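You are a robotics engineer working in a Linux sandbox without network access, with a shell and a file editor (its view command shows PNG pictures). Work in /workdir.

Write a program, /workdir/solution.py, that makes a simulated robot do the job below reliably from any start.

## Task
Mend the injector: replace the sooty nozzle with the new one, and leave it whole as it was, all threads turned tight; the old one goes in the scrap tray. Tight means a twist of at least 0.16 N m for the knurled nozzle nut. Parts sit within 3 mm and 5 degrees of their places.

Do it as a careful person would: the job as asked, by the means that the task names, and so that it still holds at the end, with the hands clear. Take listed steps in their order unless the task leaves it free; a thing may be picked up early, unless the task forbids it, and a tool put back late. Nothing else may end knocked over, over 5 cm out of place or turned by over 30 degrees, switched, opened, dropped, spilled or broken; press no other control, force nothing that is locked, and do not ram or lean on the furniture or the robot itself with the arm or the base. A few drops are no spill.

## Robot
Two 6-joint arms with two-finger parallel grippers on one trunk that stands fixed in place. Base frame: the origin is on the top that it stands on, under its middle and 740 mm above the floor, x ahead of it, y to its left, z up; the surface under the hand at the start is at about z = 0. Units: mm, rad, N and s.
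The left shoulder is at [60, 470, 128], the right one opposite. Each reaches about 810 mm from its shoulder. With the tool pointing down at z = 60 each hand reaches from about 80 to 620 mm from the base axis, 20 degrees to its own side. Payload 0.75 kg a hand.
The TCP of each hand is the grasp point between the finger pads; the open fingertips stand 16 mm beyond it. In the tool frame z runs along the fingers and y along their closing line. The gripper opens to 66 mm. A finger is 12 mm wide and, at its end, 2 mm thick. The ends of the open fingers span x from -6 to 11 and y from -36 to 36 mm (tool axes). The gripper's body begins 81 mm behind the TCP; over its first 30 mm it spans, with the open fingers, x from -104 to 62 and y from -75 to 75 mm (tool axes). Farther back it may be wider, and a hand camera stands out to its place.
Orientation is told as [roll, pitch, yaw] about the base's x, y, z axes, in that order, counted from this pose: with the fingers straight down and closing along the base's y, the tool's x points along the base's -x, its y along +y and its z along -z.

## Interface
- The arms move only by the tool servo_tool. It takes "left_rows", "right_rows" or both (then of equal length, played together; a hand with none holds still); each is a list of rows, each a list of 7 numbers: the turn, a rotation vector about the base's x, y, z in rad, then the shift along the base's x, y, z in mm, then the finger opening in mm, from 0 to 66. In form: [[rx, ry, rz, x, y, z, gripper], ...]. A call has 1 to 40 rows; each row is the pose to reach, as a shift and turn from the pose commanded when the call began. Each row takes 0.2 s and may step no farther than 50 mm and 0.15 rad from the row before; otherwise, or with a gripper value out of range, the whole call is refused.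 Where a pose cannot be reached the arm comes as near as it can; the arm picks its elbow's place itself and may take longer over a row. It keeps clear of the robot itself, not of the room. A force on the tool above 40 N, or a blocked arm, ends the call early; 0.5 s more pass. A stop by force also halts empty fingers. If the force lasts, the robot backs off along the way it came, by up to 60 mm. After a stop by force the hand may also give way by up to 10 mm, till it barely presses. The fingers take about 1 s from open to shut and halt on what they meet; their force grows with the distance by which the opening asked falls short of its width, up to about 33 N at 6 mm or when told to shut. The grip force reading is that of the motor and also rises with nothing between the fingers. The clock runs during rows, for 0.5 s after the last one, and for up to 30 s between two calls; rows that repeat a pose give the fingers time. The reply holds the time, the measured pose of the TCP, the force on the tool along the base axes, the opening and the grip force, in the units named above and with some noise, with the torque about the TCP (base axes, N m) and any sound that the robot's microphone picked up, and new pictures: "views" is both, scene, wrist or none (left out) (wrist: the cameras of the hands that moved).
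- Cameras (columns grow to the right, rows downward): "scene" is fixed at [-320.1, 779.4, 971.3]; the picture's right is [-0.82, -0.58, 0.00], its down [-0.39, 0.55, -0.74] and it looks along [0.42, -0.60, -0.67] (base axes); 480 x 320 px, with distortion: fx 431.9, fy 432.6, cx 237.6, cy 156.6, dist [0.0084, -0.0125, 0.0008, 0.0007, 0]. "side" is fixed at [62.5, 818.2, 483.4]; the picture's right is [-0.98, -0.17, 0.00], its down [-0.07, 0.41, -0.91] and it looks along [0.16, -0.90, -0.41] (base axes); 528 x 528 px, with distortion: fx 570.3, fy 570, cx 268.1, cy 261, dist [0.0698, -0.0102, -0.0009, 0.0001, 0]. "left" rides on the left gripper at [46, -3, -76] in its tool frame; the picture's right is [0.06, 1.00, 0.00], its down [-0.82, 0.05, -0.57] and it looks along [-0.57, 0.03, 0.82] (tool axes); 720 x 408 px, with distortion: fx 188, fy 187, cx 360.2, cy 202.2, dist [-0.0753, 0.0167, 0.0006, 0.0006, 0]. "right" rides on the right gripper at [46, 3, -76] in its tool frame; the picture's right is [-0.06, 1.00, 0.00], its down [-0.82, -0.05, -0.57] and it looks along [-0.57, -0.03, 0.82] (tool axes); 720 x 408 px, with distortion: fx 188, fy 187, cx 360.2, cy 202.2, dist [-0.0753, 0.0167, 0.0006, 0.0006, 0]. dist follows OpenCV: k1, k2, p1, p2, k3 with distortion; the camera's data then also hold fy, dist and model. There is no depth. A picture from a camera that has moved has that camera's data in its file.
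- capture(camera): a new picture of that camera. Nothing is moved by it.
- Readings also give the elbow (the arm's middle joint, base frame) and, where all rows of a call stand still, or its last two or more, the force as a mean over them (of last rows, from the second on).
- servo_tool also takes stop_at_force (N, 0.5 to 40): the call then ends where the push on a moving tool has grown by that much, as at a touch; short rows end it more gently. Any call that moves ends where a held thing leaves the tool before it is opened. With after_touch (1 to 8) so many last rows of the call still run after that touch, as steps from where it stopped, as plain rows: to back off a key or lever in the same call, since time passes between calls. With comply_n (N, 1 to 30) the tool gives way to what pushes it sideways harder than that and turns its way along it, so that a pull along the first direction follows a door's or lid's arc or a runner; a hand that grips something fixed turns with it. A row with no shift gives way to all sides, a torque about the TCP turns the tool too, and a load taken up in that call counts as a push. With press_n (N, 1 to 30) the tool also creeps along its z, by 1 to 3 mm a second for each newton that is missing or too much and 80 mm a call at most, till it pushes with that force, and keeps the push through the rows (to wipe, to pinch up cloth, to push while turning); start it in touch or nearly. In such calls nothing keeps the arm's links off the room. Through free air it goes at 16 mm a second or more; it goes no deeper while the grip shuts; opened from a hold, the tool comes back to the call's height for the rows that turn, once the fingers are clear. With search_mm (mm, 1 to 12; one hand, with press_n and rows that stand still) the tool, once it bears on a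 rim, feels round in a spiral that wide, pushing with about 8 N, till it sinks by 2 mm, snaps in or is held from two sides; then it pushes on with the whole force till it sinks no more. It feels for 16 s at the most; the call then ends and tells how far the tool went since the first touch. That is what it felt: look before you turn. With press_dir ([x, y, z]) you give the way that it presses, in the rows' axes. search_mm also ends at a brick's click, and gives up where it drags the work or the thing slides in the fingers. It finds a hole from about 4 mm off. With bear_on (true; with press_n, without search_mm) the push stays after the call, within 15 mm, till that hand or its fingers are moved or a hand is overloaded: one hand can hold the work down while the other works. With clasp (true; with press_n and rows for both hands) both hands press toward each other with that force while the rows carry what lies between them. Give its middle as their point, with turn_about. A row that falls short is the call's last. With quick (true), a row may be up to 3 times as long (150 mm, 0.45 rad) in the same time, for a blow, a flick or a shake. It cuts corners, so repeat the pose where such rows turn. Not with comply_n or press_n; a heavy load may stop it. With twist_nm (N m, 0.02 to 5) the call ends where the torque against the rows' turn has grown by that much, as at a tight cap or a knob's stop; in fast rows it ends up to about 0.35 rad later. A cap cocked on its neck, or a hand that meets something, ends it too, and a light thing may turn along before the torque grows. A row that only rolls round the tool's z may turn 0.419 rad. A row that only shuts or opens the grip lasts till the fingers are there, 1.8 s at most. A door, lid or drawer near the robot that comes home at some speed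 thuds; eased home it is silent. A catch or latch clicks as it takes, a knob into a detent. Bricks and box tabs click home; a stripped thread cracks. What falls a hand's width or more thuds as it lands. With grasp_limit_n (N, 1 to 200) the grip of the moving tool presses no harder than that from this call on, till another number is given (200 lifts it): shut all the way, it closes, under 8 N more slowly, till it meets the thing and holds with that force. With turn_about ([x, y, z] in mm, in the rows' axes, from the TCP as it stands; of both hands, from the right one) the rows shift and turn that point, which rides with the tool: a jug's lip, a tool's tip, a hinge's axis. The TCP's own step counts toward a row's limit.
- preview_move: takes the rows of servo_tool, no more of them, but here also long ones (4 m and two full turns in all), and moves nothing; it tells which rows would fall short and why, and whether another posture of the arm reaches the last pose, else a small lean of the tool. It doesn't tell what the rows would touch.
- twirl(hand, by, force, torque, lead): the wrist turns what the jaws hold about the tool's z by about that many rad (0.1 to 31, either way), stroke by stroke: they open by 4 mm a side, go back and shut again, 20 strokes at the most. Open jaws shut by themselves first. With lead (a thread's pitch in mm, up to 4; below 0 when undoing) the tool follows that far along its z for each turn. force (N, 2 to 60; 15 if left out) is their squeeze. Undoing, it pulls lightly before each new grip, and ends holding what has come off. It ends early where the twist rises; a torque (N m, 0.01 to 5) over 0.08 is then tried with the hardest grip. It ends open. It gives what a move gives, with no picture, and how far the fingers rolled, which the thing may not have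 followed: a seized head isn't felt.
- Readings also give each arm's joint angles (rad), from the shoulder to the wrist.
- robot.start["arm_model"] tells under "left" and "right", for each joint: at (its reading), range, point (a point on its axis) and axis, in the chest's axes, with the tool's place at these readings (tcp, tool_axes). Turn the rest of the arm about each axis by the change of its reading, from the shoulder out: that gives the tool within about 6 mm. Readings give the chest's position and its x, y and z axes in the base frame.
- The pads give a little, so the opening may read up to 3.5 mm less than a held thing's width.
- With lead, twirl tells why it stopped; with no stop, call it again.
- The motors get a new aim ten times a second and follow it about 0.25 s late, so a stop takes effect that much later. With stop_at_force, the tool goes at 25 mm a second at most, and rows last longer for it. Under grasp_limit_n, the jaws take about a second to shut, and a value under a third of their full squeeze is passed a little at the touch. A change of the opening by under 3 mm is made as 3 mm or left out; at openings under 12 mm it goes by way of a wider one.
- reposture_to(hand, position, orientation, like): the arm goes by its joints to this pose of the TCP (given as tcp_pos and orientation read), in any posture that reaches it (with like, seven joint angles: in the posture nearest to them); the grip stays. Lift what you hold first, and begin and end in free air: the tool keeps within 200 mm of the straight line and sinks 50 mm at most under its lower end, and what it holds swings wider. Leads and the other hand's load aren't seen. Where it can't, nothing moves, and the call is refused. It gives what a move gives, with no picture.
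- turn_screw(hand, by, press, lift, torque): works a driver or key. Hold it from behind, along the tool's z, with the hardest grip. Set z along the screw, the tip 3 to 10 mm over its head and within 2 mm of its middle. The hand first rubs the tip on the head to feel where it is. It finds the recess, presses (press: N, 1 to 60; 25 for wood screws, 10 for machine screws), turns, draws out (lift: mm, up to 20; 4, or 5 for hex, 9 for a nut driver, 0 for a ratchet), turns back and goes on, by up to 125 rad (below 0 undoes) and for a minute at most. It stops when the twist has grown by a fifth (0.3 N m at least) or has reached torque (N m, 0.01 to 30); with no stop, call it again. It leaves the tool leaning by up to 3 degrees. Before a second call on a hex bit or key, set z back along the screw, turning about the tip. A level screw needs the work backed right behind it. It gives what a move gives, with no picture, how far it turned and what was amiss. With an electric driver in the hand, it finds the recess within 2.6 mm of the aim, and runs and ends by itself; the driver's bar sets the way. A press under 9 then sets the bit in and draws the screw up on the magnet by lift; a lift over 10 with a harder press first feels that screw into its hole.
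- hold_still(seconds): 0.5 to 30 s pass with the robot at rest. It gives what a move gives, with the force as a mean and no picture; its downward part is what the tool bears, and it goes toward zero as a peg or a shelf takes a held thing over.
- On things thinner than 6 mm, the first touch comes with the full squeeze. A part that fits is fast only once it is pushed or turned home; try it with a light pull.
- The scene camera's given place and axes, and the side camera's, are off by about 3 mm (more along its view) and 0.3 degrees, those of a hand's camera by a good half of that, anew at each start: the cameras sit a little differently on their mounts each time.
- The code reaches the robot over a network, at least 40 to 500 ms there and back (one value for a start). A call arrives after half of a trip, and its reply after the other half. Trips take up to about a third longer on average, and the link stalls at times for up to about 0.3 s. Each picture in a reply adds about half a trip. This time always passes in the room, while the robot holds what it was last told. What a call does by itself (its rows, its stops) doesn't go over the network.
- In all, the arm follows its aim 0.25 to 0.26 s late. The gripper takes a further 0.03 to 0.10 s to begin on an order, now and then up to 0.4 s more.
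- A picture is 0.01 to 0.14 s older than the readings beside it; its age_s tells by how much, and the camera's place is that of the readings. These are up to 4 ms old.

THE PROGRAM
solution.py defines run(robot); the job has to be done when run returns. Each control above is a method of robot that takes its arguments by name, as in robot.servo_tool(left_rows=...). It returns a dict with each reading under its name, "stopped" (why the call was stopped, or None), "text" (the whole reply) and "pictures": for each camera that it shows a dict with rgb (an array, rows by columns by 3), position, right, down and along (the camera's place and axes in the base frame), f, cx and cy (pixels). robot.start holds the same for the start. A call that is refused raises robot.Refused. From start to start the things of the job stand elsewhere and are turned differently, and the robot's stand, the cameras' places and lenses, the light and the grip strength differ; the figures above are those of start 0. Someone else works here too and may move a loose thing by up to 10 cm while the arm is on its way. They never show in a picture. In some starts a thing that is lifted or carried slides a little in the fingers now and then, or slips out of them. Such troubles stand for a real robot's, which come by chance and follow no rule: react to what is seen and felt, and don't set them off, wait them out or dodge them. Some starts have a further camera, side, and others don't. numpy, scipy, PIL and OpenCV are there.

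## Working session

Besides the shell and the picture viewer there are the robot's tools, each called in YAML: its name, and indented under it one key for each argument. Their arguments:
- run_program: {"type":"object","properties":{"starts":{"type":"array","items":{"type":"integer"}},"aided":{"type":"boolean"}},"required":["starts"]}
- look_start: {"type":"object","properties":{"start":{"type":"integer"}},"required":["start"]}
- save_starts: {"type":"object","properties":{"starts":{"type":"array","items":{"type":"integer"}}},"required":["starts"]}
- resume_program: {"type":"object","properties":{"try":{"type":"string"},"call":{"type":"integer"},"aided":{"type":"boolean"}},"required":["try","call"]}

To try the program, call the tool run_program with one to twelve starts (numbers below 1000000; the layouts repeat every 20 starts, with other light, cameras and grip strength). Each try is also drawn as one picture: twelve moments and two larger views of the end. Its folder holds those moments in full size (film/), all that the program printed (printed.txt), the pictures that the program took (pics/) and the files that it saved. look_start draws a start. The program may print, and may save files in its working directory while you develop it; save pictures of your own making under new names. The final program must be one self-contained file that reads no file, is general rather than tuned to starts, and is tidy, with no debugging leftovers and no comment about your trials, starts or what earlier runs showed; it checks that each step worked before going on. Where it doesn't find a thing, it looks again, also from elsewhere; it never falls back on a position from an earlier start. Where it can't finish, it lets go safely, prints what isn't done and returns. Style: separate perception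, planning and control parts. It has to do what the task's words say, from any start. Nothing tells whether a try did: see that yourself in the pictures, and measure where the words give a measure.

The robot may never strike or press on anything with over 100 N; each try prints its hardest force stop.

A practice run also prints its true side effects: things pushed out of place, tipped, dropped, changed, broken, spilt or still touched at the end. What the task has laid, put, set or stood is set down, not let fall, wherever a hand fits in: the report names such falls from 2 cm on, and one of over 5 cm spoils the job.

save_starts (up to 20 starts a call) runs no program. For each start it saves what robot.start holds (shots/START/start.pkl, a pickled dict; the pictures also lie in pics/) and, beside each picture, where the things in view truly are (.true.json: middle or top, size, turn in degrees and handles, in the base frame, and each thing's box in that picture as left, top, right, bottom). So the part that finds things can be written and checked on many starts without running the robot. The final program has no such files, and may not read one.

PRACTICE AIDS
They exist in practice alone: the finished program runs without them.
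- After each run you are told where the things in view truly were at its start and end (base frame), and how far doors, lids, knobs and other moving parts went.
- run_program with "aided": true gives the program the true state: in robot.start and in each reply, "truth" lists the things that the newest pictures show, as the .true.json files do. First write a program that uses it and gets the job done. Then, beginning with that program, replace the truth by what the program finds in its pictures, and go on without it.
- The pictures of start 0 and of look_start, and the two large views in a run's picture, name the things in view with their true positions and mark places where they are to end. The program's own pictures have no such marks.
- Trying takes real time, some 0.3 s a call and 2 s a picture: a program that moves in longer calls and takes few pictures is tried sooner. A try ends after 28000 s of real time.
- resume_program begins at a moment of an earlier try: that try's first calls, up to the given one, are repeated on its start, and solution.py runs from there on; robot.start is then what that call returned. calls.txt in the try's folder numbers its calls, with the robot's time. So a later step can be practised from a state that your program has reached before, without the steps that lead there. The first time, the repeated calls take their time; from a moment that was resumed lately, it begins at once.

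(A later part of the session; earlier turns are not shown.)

View /workdir/v/all_scene.png

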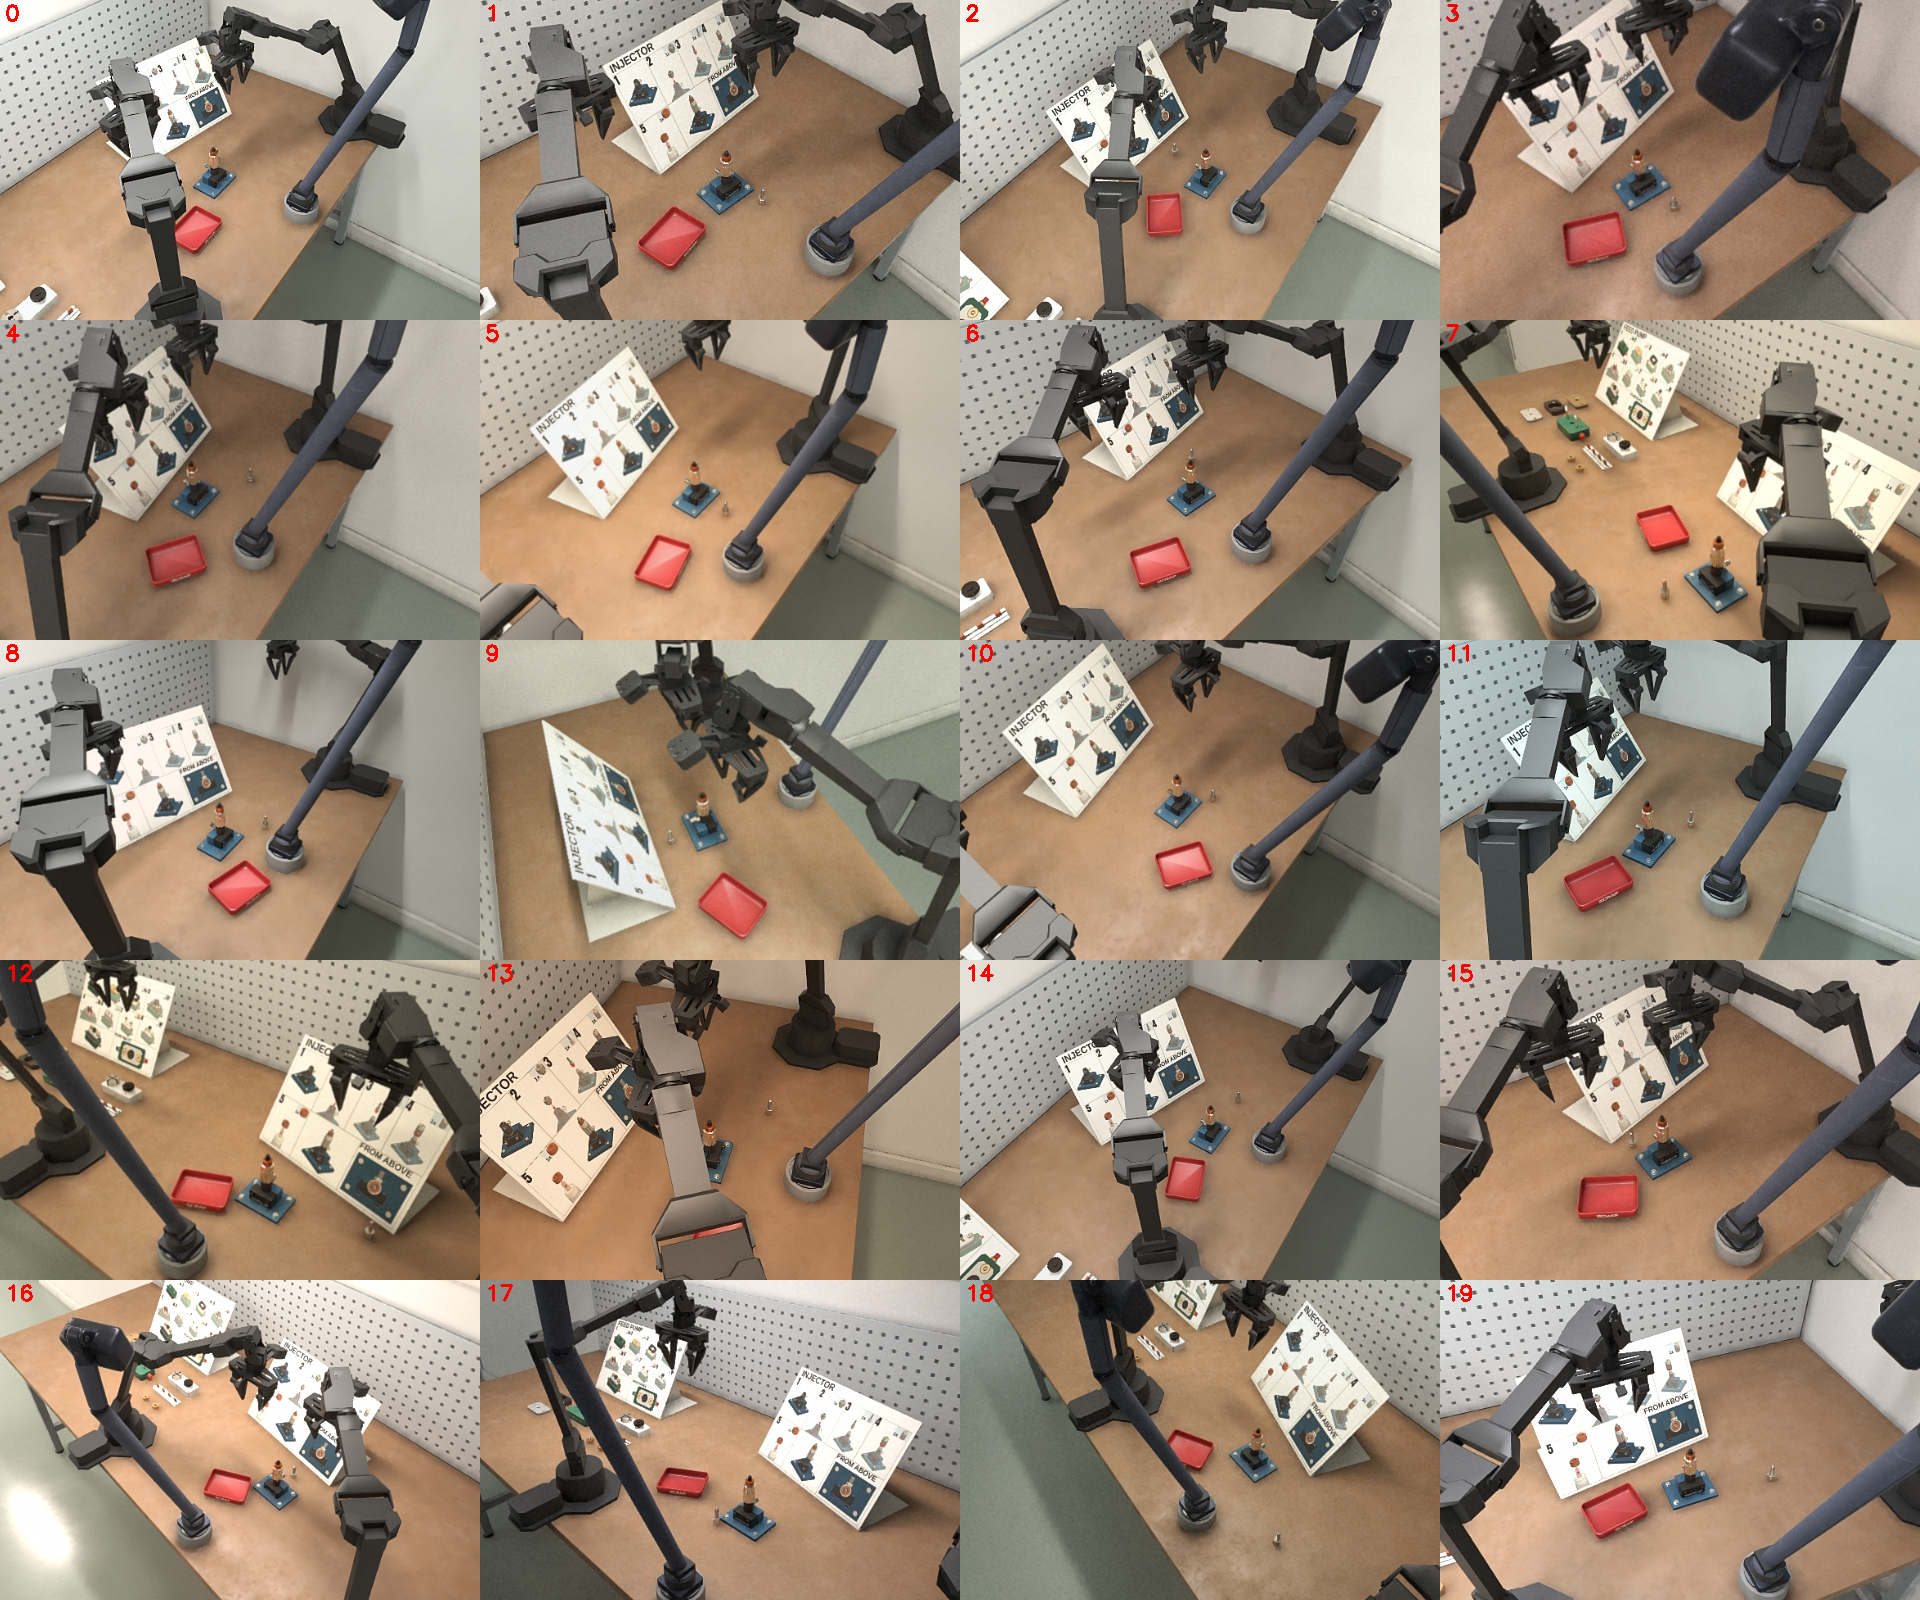

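View /workdir/v/all_side.png

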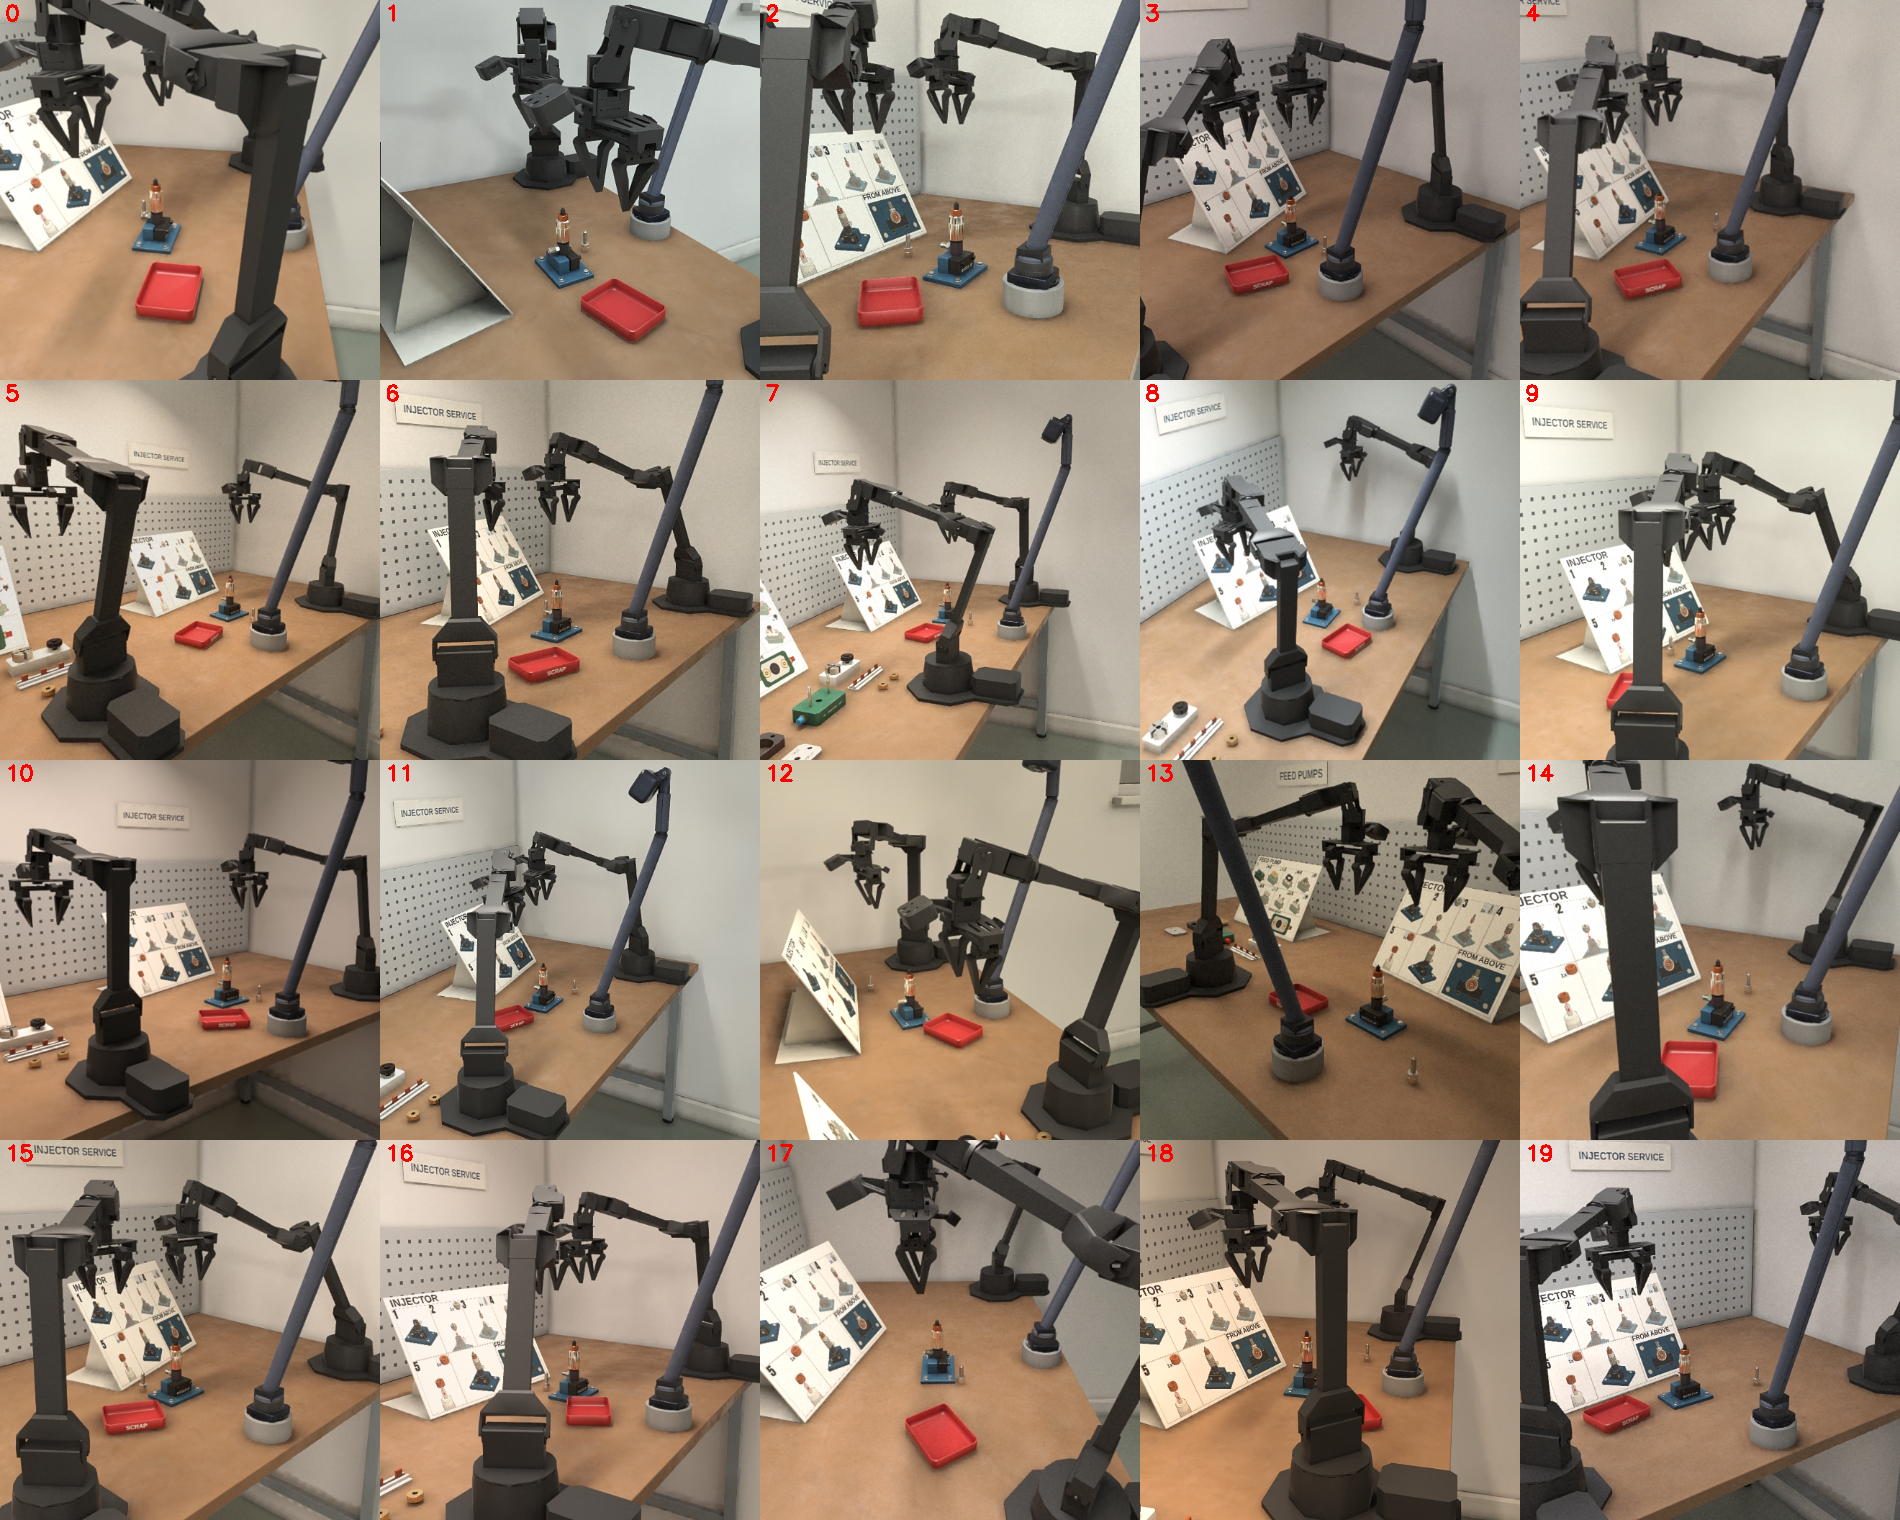

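```bash
cd /workdir; mkdir -p dev; cat > dev/base.py <<'E'
import numpy as np, cv2, pickle, time
from scipy.spatial.transform import Rotation as Rot
DOWN=np.diag([-1.,1.,-1.])
def rpy(r,p,y): return Rot.from_euler('xyz',[r,p,y]).as_matrix()@DOWN
class Arm:
    def __init__(s,robot,hand):
        s.robot=robot; s.hand=hand; s.grip=66.; s.take(robot.start); s.grip=min(66,s.gap)
    def take(s,r):
        h=s.hand; s.r=r
        s.pos=np.array(r[h+'_tcp_pos'],float); s.R=rpy(*r[h+'_orientation']); s.gap=r[h+'_finger_gap']
        s.F=np.array(r[h+'_force']); s.T=np.array(r[h+'_torque']); s.q=np.array(r[h+'_joint angles'])
        return r
    def rows(s,rows,**kw):
        return s.take(s.robot.servo_tool(**{s.hand+'_rows':[[float(v) for v in r] for r in rows]},**kw))
    def shift(s,d,rv=(0,0,0),grip=None,step=30,astep=0.12,hold=0,**kw):
        if grip is not None: s.grip=grip
        d=np.array(d,float); rv=np.array(rv,float)
        n=int(max(1,np.ceil(np.linalg.norm(d)/step),np.ceil(np.linalg.norm(rv)/astep)))
        rows=[list(rv*(i+1)/n)+list(d*(i+1)/n)+[s.grip] for i in range(n)]
        rows+=[rows[-1]]*hold
        return s.rows(rows,**kw)
    def goto(s,p,R=None,it=2,**kw):
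        if R is None: R=s.R
        for i in range(it):
            r=s.shift(np.array(p)-s.pos,Rot.from_matrix(R@s.R.T).as_rotvec(),**kw)
        return r
    def log(s,t=''):
        print(t,s.hand,'t',s.r['time_s'],'pos',s.pos,'ori',s.r[s.hand+'_orientation'],'F',s.F,'T',s.T,'gap',s.gap,'gf',s.r[s.hand+'_gripper_force'],'stop',s.r['stopped'])
    def snap(s,cam=None):
        cam=cam or s.hand
        r=s.robot.capture(camera=cam)
        return r
def truth(r,name):
    for t in r['truth']:
        if t['name']==name: return t
E
cat > dev/e1.py <<'E'
def run(robot):
    print(robot.start['truth'])
    R=Arm(robot,'right'); L=Arm(robot,'left')
    L.goto([300,400,320],it=1)
    R.goto([400,-90,250],rpy(0,-0.3,0)); R.log(); r=R.snap(); print(r['text']); print(r.keys())
    R.goto([440,-130,170],rpy(0,-0.3,0)); R.log(); R.snap()
    R.goto([460,-10,200],rpy(0,-0.3,0)); R.log(); R.snap()
    R.goto([430,-10,260],rpy(0,0,0)); R.log()
    R.goto([275,50,260],rpy(0,0,0)); R.log(); R.snap()
    R.goto([275,50,200],rpy(0,0,0)); R.log(); R.snap()
    R.goto([275,50,175],rpy(0,0,0)); R.log(); R.snap()
    R.goto([225,50,175],rpy(0,0,0)); R.log(); R.snap()
    R.goto([225,50,130],rpy(0,-0.5,0)); R.log(); R.snap()
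    R.goto([235,50,100],rpy(0,-0.8,0)); R.log(); R.snap()
    R.goto([200,50,200],rpy(0,0,0)); R.log()
    R.goto([280,-35,200],rpy(0,0,0)); R.log()
    R.goto([300,-35,60],rpy(0,-0.5,0)); R.log(); R.snap()
    R.goto([280,-35,200],rpy(0,0,0)); R.log()
E
cat dev/base.py dev/e1.py > solution.py
```

```text
(no output)
```

run_program:
  starts: [0]
  aided: true

```text
start 0: the program ran to its end; ended at 37 s after 39 calls; force stops 0; side effects: none; picture: runs/002_start0/film.png
truly, at the start (base frame, mm): new nozzle middle [330.0, -35.0, 27.0], turned -24.0 degrees; copper sealing sleeve middle [275.0, 50.0, 127.0], turned -90.0 degrees; knurled nozzle nut middle [275.0, 50.0, 97.0], turned -90.0 degrees; sooty nozzle middle [275.0, 50.0, 121.0], turned -90.0 degrees; scrap top [203.0, 234.0, 4.0], turned -89.0 degrees; scrap tray middle [203.0, 234.0, 13.0], turned -89.0 degrees; leaflet middle [566.0, -75.0, 133.0], turned -100.0 degrees; pump vane middle [290.0, 593.0, 16.0], turned -90.0 degrees; drive gear middle [370.0, 614.0, 29.0], turned -90.0 degrees
truly, at the end (base frame, mm): new nozzle middle [330.0, -35.0, 27.0], turned -24.0 degrees; copper sealing sleeve middle [275.0, 50.0, 127.0], turned -90.0 degrees; knurled nozzle nut middle [275.0, 50.0, 97.0], turned -90.0 degrees; sooty nozzle middle [275.0, 50.0, 121.0], turned -90.0 degrees; scrap top [203.0, 234.0, 4.0], turned -89.0 degrees; leaflet middle [566.0, -75.0, 133.0], turned -100.0 degrees; scrap tray middle [203.0, 234.0, 13.0], turned -89.0 degrees; drive gear middle [370.0, 614.0, 29.0], turned -90.0 degrees; pump vane middle [290.0, 593.0, 16.0], turned -90.0 degrees; pump vane middle [290.0, 631.0, 16.0], turned -90.0 degrees; brass thumb nut middle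 [220.0, 620.0, 8.0], turned -90.0 degrees; shaft rack middle [370.0, 650.0, 13.0], turned -90.0 degrees; vane rack middle [290.0, 650.0, 6.0], turned -90.0 degrees; pump rotor middle [370.0, 686.0, 26.0], turned -90.0 degrees
0], 'size': [124.0, 94.0], 'yaw': -89.0}, {'name': 'scrap tray', 'centre': [203.0, 234.0, 13.0], 'size': [130.0, 100.0, 25.0], 'yaw': -89.0, 'tilt': 0, 'foot_top_z': [0.0, 25.0]}, {'name': 'leaflet', 'centre': [566.0, -75.0, 133.0], 'size': [420.0, 193.0, 265.0], 'yaw': -100.0, 'tilt': 0, 'foot_top_z': [0.0, 265.0]}, {'name': 'pump vane', 'centre': [290.0, 593.0, 16.0], 'size': [12.0, 5.0, 19.0], 'yaw': -90.0, 'tilt': 0, 'foot_top_z': [6.0, 25.0]}, {'name': 'drive gear', 'centre': [370.0, 614.0, 29.0], 'size': [35.0, 35.0, 42.0], 'yaw': -90.0, 'tilt': 0, 'foot_top_z': [8.0, 50.0]}]
 right t 4.4 pos [401.  -90.6 245.7] ori [-0.01, -0.304, 0.005] F [12.1 14.8  5.8] T [-0.17  0.19 -0.03] gap 66.1 gf 0.0 stop None
taken
dict_keys(['stopped', 'text', 'taken', 'truth', 'pictures'])
 right t 7.0 pos [ 438.8 -131.4  172.4] ori [0.009, -0.302, -0.003] F [-2.8 -1.1 -5.3] T [ 0.11 -0.18  0.03] gap 66.1 gf 0.1 stop None
 right t 9.6 pos [456.3 -37.2 202.9] ori [0.023, -0.314, -0.01] F [-1.2 -1.7  0.6] T [-0.01  0.19  0.  ] gap 66.1 gf 0.2 stop None
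 right t 11.6 pos [455.  -37.6 202.5] ori [0.015, -0.309, -0.002] F [-5.8 -7.6 -2.9] T [ 0.25 -0.17  0.07] gap 66.1 gf 0.1 stop None
 right t 13.3 pos [434.9 -30.4 205.3] ori [0.009, -0.279, -0.002] F [-4.4 -4.9 -1.7] T [ 0.09 -0.23  0.05] gap 66.1 gf 0.0 stop None
 right t 15.5 pos [381.2  -6.9 205.3] ori [0.014, -0.19, -0.004] F [-1.7 -4.2  0.9] T [ 0.18 -0.27  0.03] gap 66.1 gf 0.0 stop None
 right t 17.9 pos [315.7  24.3 185.9] ori [0.003, -0.082, -0.002] F [-1.3 -3.   1. ] T [ 0.22 -0.17  0.02] gap 66.1 gf 0.1 stop None
 right t 20.7 pos [224.9  50.8 172.7] ori [-0.002, 0.002, -0.002] F [ 3.5 10.5 -1.5] T [ 0.12 -0.01  0.05] gap 66.1 gf 0.0 stop None
 right t 23.6 pos [224.2  48.4 134.3] ori [0.007, -0.508, 0.003] F [-0.4  0.6 -3. ] T [0.03 0.13 0.02] gap 66.1 gf 0.1 stop None
 right t 26.0 pos [235.1  49.6  98.8] ori [0.002, -0.805, 0.003] F [-0.4 -1.7  1.7] T [-0.05 -0.03 -0.06] gap 66.1 gf 0.0 stop None
 right t 29.4 pos [199.5  51.2 196. ] ori [-0.012, 0.01, 0.0] F [2.4 5.8 2.4] T [-0.32  0.   -0.08] gap 66.1 gf 0.0 stop None
 right t 31.7 pos [281.2 -36.1 199.5] ori [0.003, 0.007, 0.004] F [ 8.9 15.9  3.6] T [-0.11  0.17  0.  ] gap 66.1 gf 0.0 stop None
 right t 34.3 pos [298.2 -39.9  54.6] ori [-0.016, -0.504, 0.014] F [ -4.3 -11.7   1.1] T [-0.18  0.1  -0.14] gap 66.1 gf 0.1 stop None
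 right t 37.0 pos [281.5 -31.2 199. ] ori [-0.002, 0.002, 0.002] F [3.1 7.3 3.8] T [ 0.04 -0.11 -0.02] gap 66.1 gf 0.0 stop None
```

```bash
cd /workdir; ls runs/002_start0 runs/002_start0/*; cat runs/002_start0/calls.txt | head -12; cat runs/002_start0/pics/*right.json | head -c 600
```

```text
runs/002_start0/calls.txt
runs/002_start0/film.png
runs/002_start0/printed.txt
runs/002_start0/solution.py

runs/002_start0:
calls.txt
film
film.png
pics
printed.txt
solution.py

runs/002_start0/film:
00_0s.png
01_6s.png
02_6s.png
03_12s.png
04_17s.png
05_17s.png
06_23s.png
07_23s.png
08_28s.png
09_33s.png
10_33s.png
11_37s.png

runs/002_start0/pics:
000_left.json
000_left.png
000_right.json
000_right.png
000_scene.json
000_scene.png
000_side.json
000_side.png
004_right.json
004_right.png
008_right.json
008_right.png
011_right.json
011_right.png
017_right.json
017_right.png
020_right.json
020_right.png
024_right.json
024_right.png
027_right.json
027_right.png
031_right.json
031_right.png
034_right.json
034_right.png
043_right.json
043_right.png
1 1.6 s servo_tool
2 3.3 s servo_tool
3 4.4 s servo_tool
4 4.5 s capture
5 6.1 s servo_tool
6 7.0 s servo_tool
7 7.1 s capture
8 8.7 s servo_tool
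9 9.6 s servo_tool
10 9.7 s capture
11 10.7 s servo_tool
12 11.6 s servo_tool
{"position": [235.7, -64.5, 375.0], "right": [0.0595, 0.9981, -0.0129], "down": [0.8199, -0.0416, 0.5709], "along": [0.5693, -0.0446, -0.8209], "f": 188.0, "cx": 360.2, "cy": 202.2, "fy": 187.0, "dist": [-0.0753, 0.0167, 0.0006, 0.0006, 0], "model": "radial", "age_s": 0.049}{"position": [333.3, -87.8, 307.4], "right": [0.0563, 0.9983, 0.0133], "down": [0.6032, -0.0447, 0.7963], "along": [0.7955, -0.0368, -0.6048], "f": 188.0, "cx": 360.2, "cy": 202.2, "fy": 187.0, "dist": [-0.0753, 0.0167, 0.0006, 0.0006, 0], "model": "radial", "age_s": 0.044}{"position": [371.2, -129.1, 232.7], "right": [0.05
```

View /workdir/runs/002_start0/film.png

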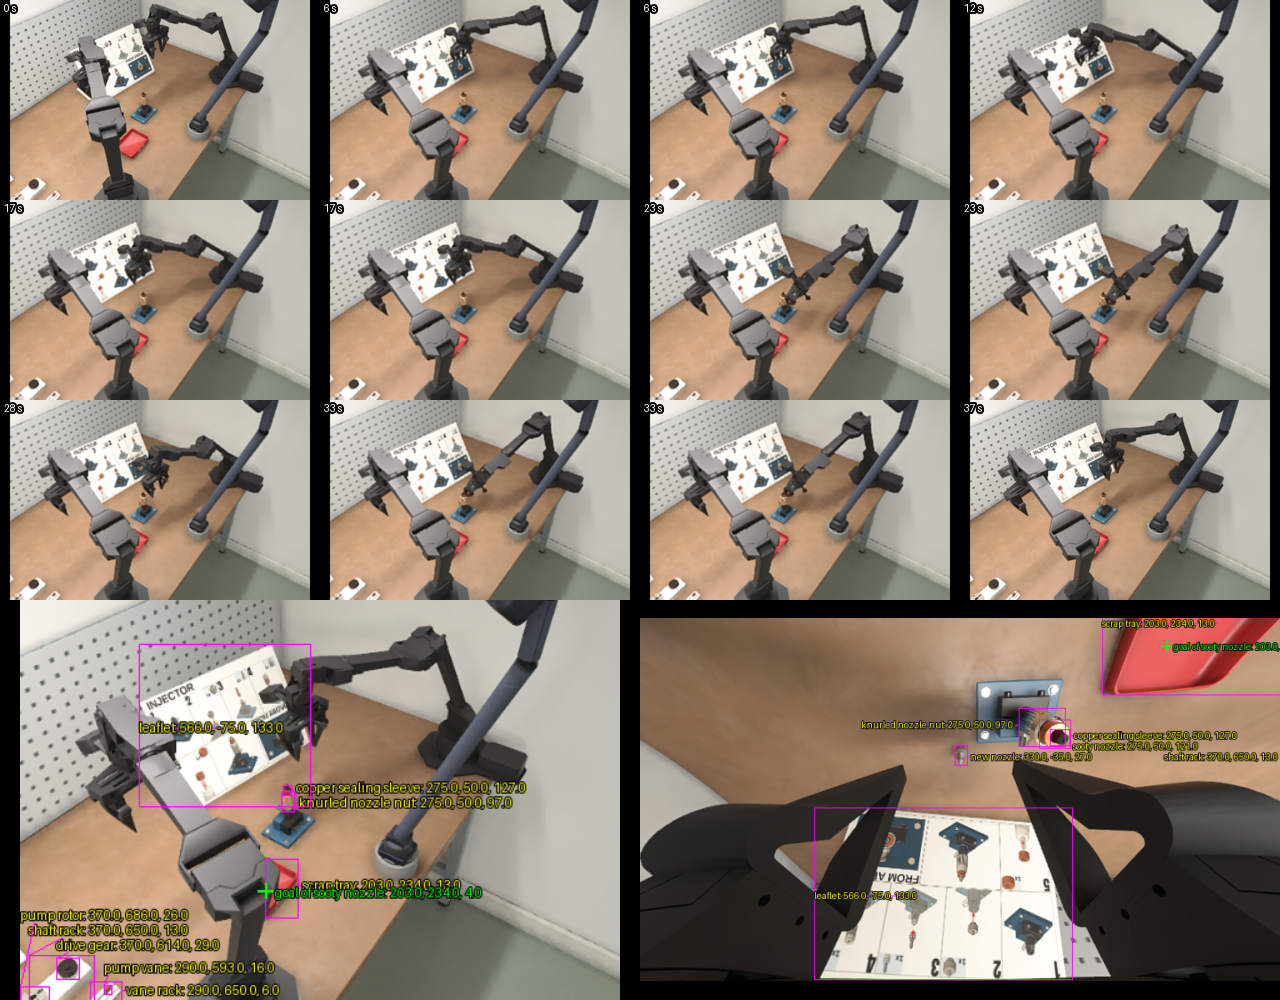

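```bash
cd /workdir; python3 -c "
import cv2,numpy as np
d='runs/002_start0/pics/'
ims=[cv2.imread(d+f'{n:03d}_right.png')[::-1,::-1] for n in (4,8,11,27,31,34)]
ims=[cv2.resize(i[:,130:590],None,fx=2,fy=2,interpolation=cv2.INTER_CUBIC) for i in ims]
cv2.imwrite('v/a.png',np.vstack([np.hstack(ims[0:2]),np.hstack(ims[2:4])]))
ims=[cv2.imread(d+f'{n:03d}_right.png')[::-1,::-1] for n in (31,34,43)]
ims=[cv2.resize(i[100:,260:460],None,fx=3,fy=3,interpolation=cv2.INTER_CUBIC) for i in ims]
cv2.imwrite('v/b.png',np.hstack(ims))
"
```

```text
(no output)
```

View /workdir/v/a.png

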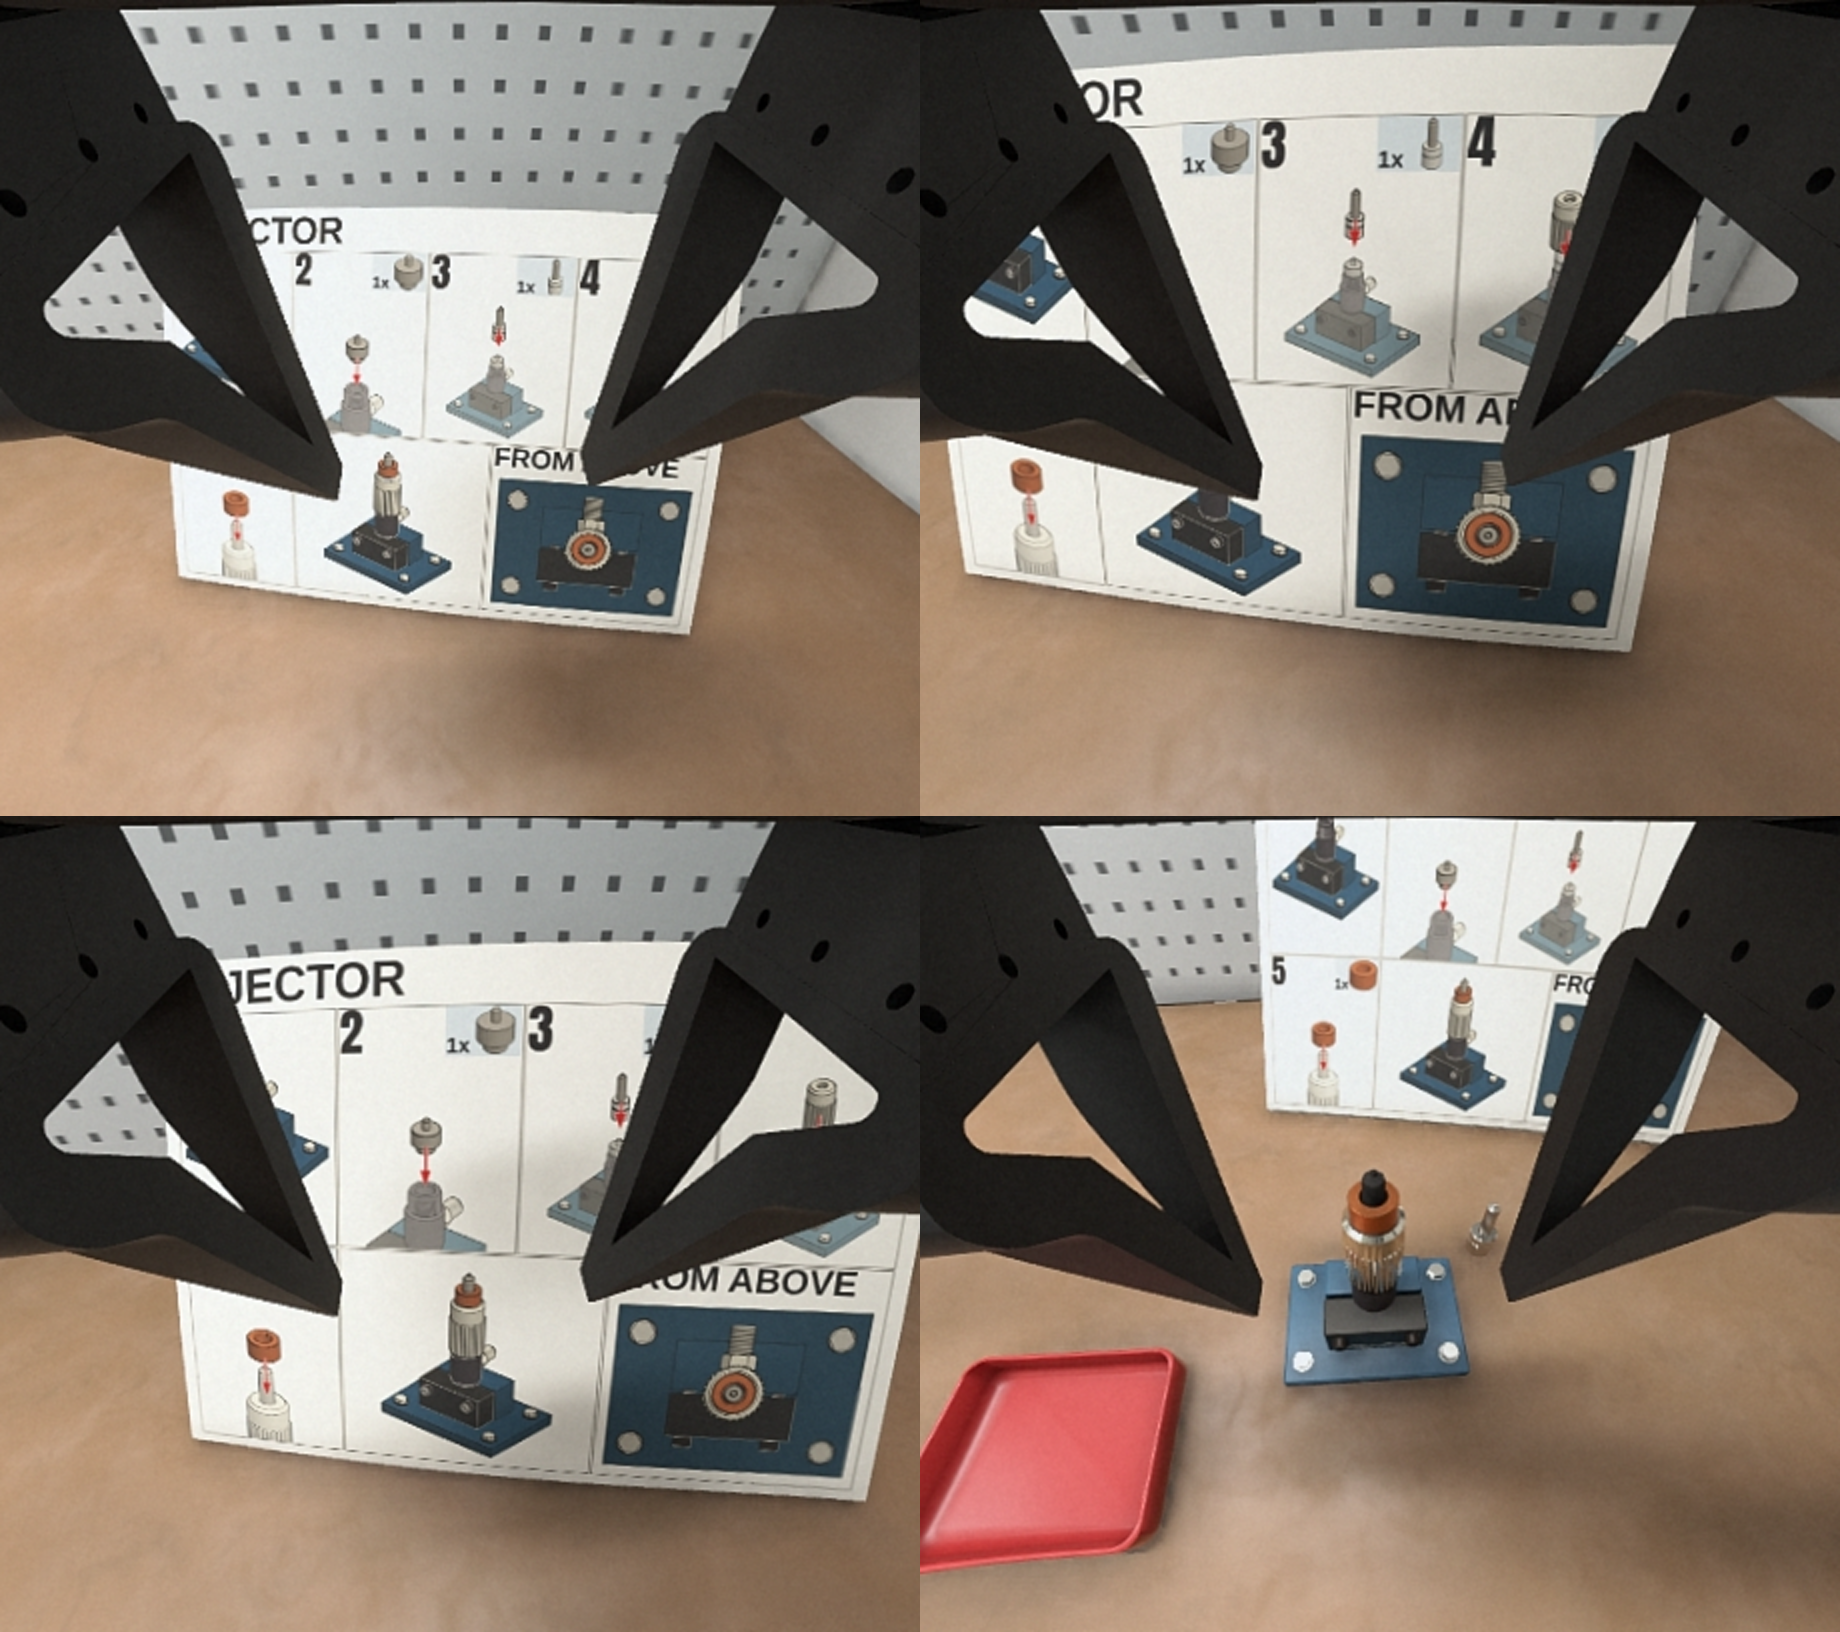

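View /workdir/v/b.png

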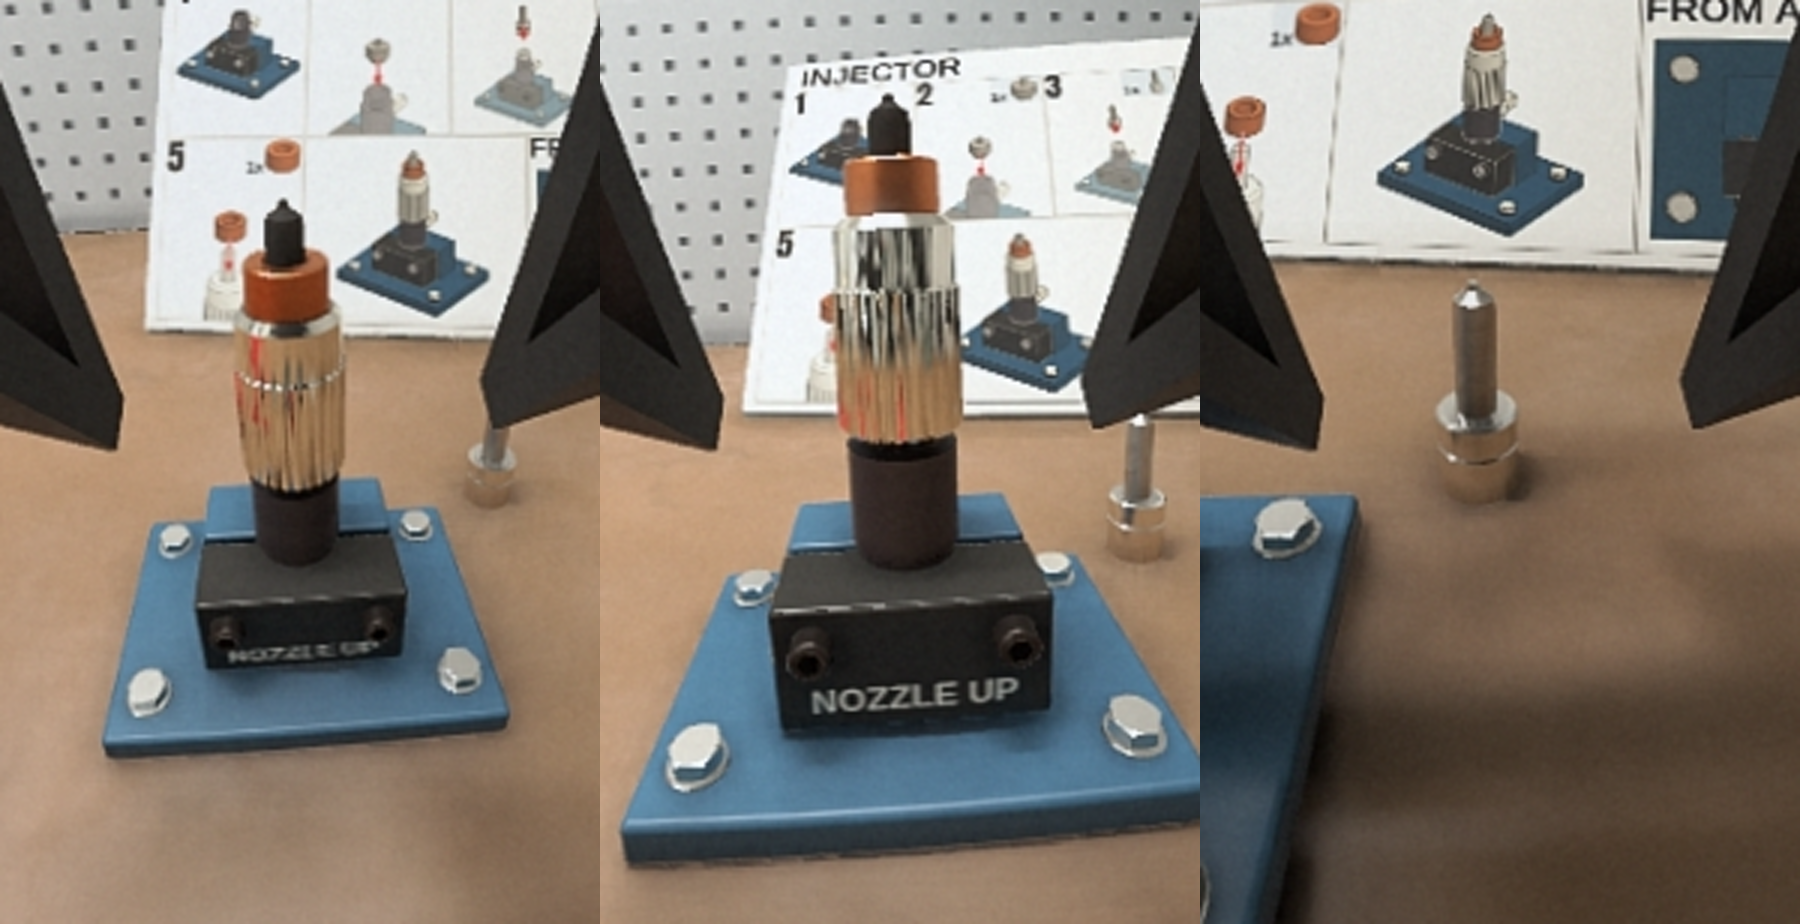

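```bash
cd /workdir; cat > dev/base.py <<'E'
import numpy as np, cv2, pickle, time
from scipy.spatial.transform import Rotation as Rot
np.set_printoptions(precision=3,suppress=True,linewidth=200)
DOWN=np.diag([-1.,1.,-1.])
def rpy(r,p,y): return Rot.from_euler('xyz',[r,p,y]).as_matrix()@DOWN
LOG=[]
def dump():
    pickle.dump(LOG,open('log.pkl','wb'))
class Arm:
    def __init__(s,robot,hand):
        s.robot=robot; s.hand=hand; s.take(robot.start); s.grip=min(66,s.gap)
        s.cp=s.pos.copy(); s.cR=s.R.copy()
    def take(s,r):
        h=s.hand; s.r=r
        s.pos=np.array(r[h+'_tcp_pos'],float); s.R=rpy(*r[h+'_orientation']); s.gap=r[h+'_finger_gap']
        s.F=np.array(r[h+'_force']); s.T=np.array(r[h+'_torque']); s.q=np.array(r[h+'_joint angles'])
        return r
    def rows(s,rows,**kw):
        r=s.take(s.robot.servo_tool(**{s.hand+'_rows':[[float(v) for v in r] for r in rows]},**kw))
        s.cp=s.cp+np.array(rows[-1][3:6]); s.cR=Rot.from_rotvec(rows[-1][:3]).as_matrix()@s.cR
        LOG.append(dict(kind='move',hand=s.hand,rows=rows,kw=kw,r=r,cp=s.cp,cR=s.cR))
        return r
    def shift(s,d,rv=(0,0,0),grip=None,step=30,astep=0.12,hold=0,**kw):
        if grip is not None: s.grip=grip
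        d=np.array(d,float); rv=np.array(rv,float)
        n=int(max(1,np.ceil(np.linalg.norm(d)/step),np.ceil(np.linalg.norm(rv)/astep)))
        rows=[list(rv*(i+1)/n)+list(d*(i+1)/n)+[s.grip] for i in range(n)]
        rows+=[rows[-1]]*hold
        return s.rows(rows,**kw)
    def goto(s,p,R=None,**kw):
        if R is None: R=s.cR
        return s.shift(np.array(p)-s.cp,Rot.from_matrix(R@s.cR.T).as_rotvec(),**kw)
    def log(s,t=''):
        print(t,s.hand,'t',s.r['time_s'],'pos',s.pos,'ori',s.r[s.hand+'_orientation'],'F',s.F,'T',s.T,'gap',s.gap,'gf',s.r[s.hand+'_gripper_force'],'stop',s.r['stopped'])
    def snap(s,cam=None,tag=''):
        cam=cam or s.hand
        r=s.robot.capture(camera=cam)
        LOG.append(dict(kind='snap',hand=s.hand,cam=cam,tag=tag,r=r,last=s.r))
        return r
def truth(r,name):
    for t in r['truth']:
        if t['name']==name: return t
E
cat > dev/e2.py <<'E'
def run(robot):
    LOG.append(dict(kind='start',r=robot.start))
    R=Arm(robot,'right'); L=Arm(robot,'left')
    R.goto([300,-350,320])
    L.goto([275,50,230],rpy(0,0,0)); L.snap()
    L.goto([275,50,175]); L.snap()
    for ax in (0,1,2):
        for sg,n in ((1,8),(-1,16),(1,8)):
            for i in range(n):
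                d=np.zeros(3); d[ax]=sg*1.0
                L.shift(d); 
                print(ax,L.cp,L.pos-L.cp,L.r['left_orientation'],L.F,L.T)
                if i%4==3: L.snap(tag='stair')
    for yaw in (-1.57,-0.8,0,0.6):
        c,s=np.cos(yaw),np.sin(yaw)
        L.goto([275,50,190],rpy(0,0,yaw),hold=1); L.snap()
        L.goto([275-50*c,50-50*s,160],rpy(0,-0.1,yaw),hold=1); L.snap()
        L.goto([275-50*c,50-50*s,120],rpy(0,-0.5,yaw),hold=1); L.snap()
        if yaw<0.5:
            L.goto([275-50*c,50-50*s,80],rpy(0,-0.8,yaw),hold=1); L.snap()
        L.goto([275-50*c,50-50*s,190],rpy(0,0,yaw),hold=1); L.snap()
    L.goto([275,50,200],rpy(0,0,-1.57))
    L.goto([275,50,200],rpy(0,0,-2.6),hold=1); L.snap()
    L.goto([290,60,180],rpy(0,0,-2.6),hold=1); L.snap()
    L.goto([310,50,175],rpy(0,0,-3.14),hold=1); L.snap()
    dump()
E
cat dev/base.py dev/e2.py > solution.py
```

```text
(no output)
```

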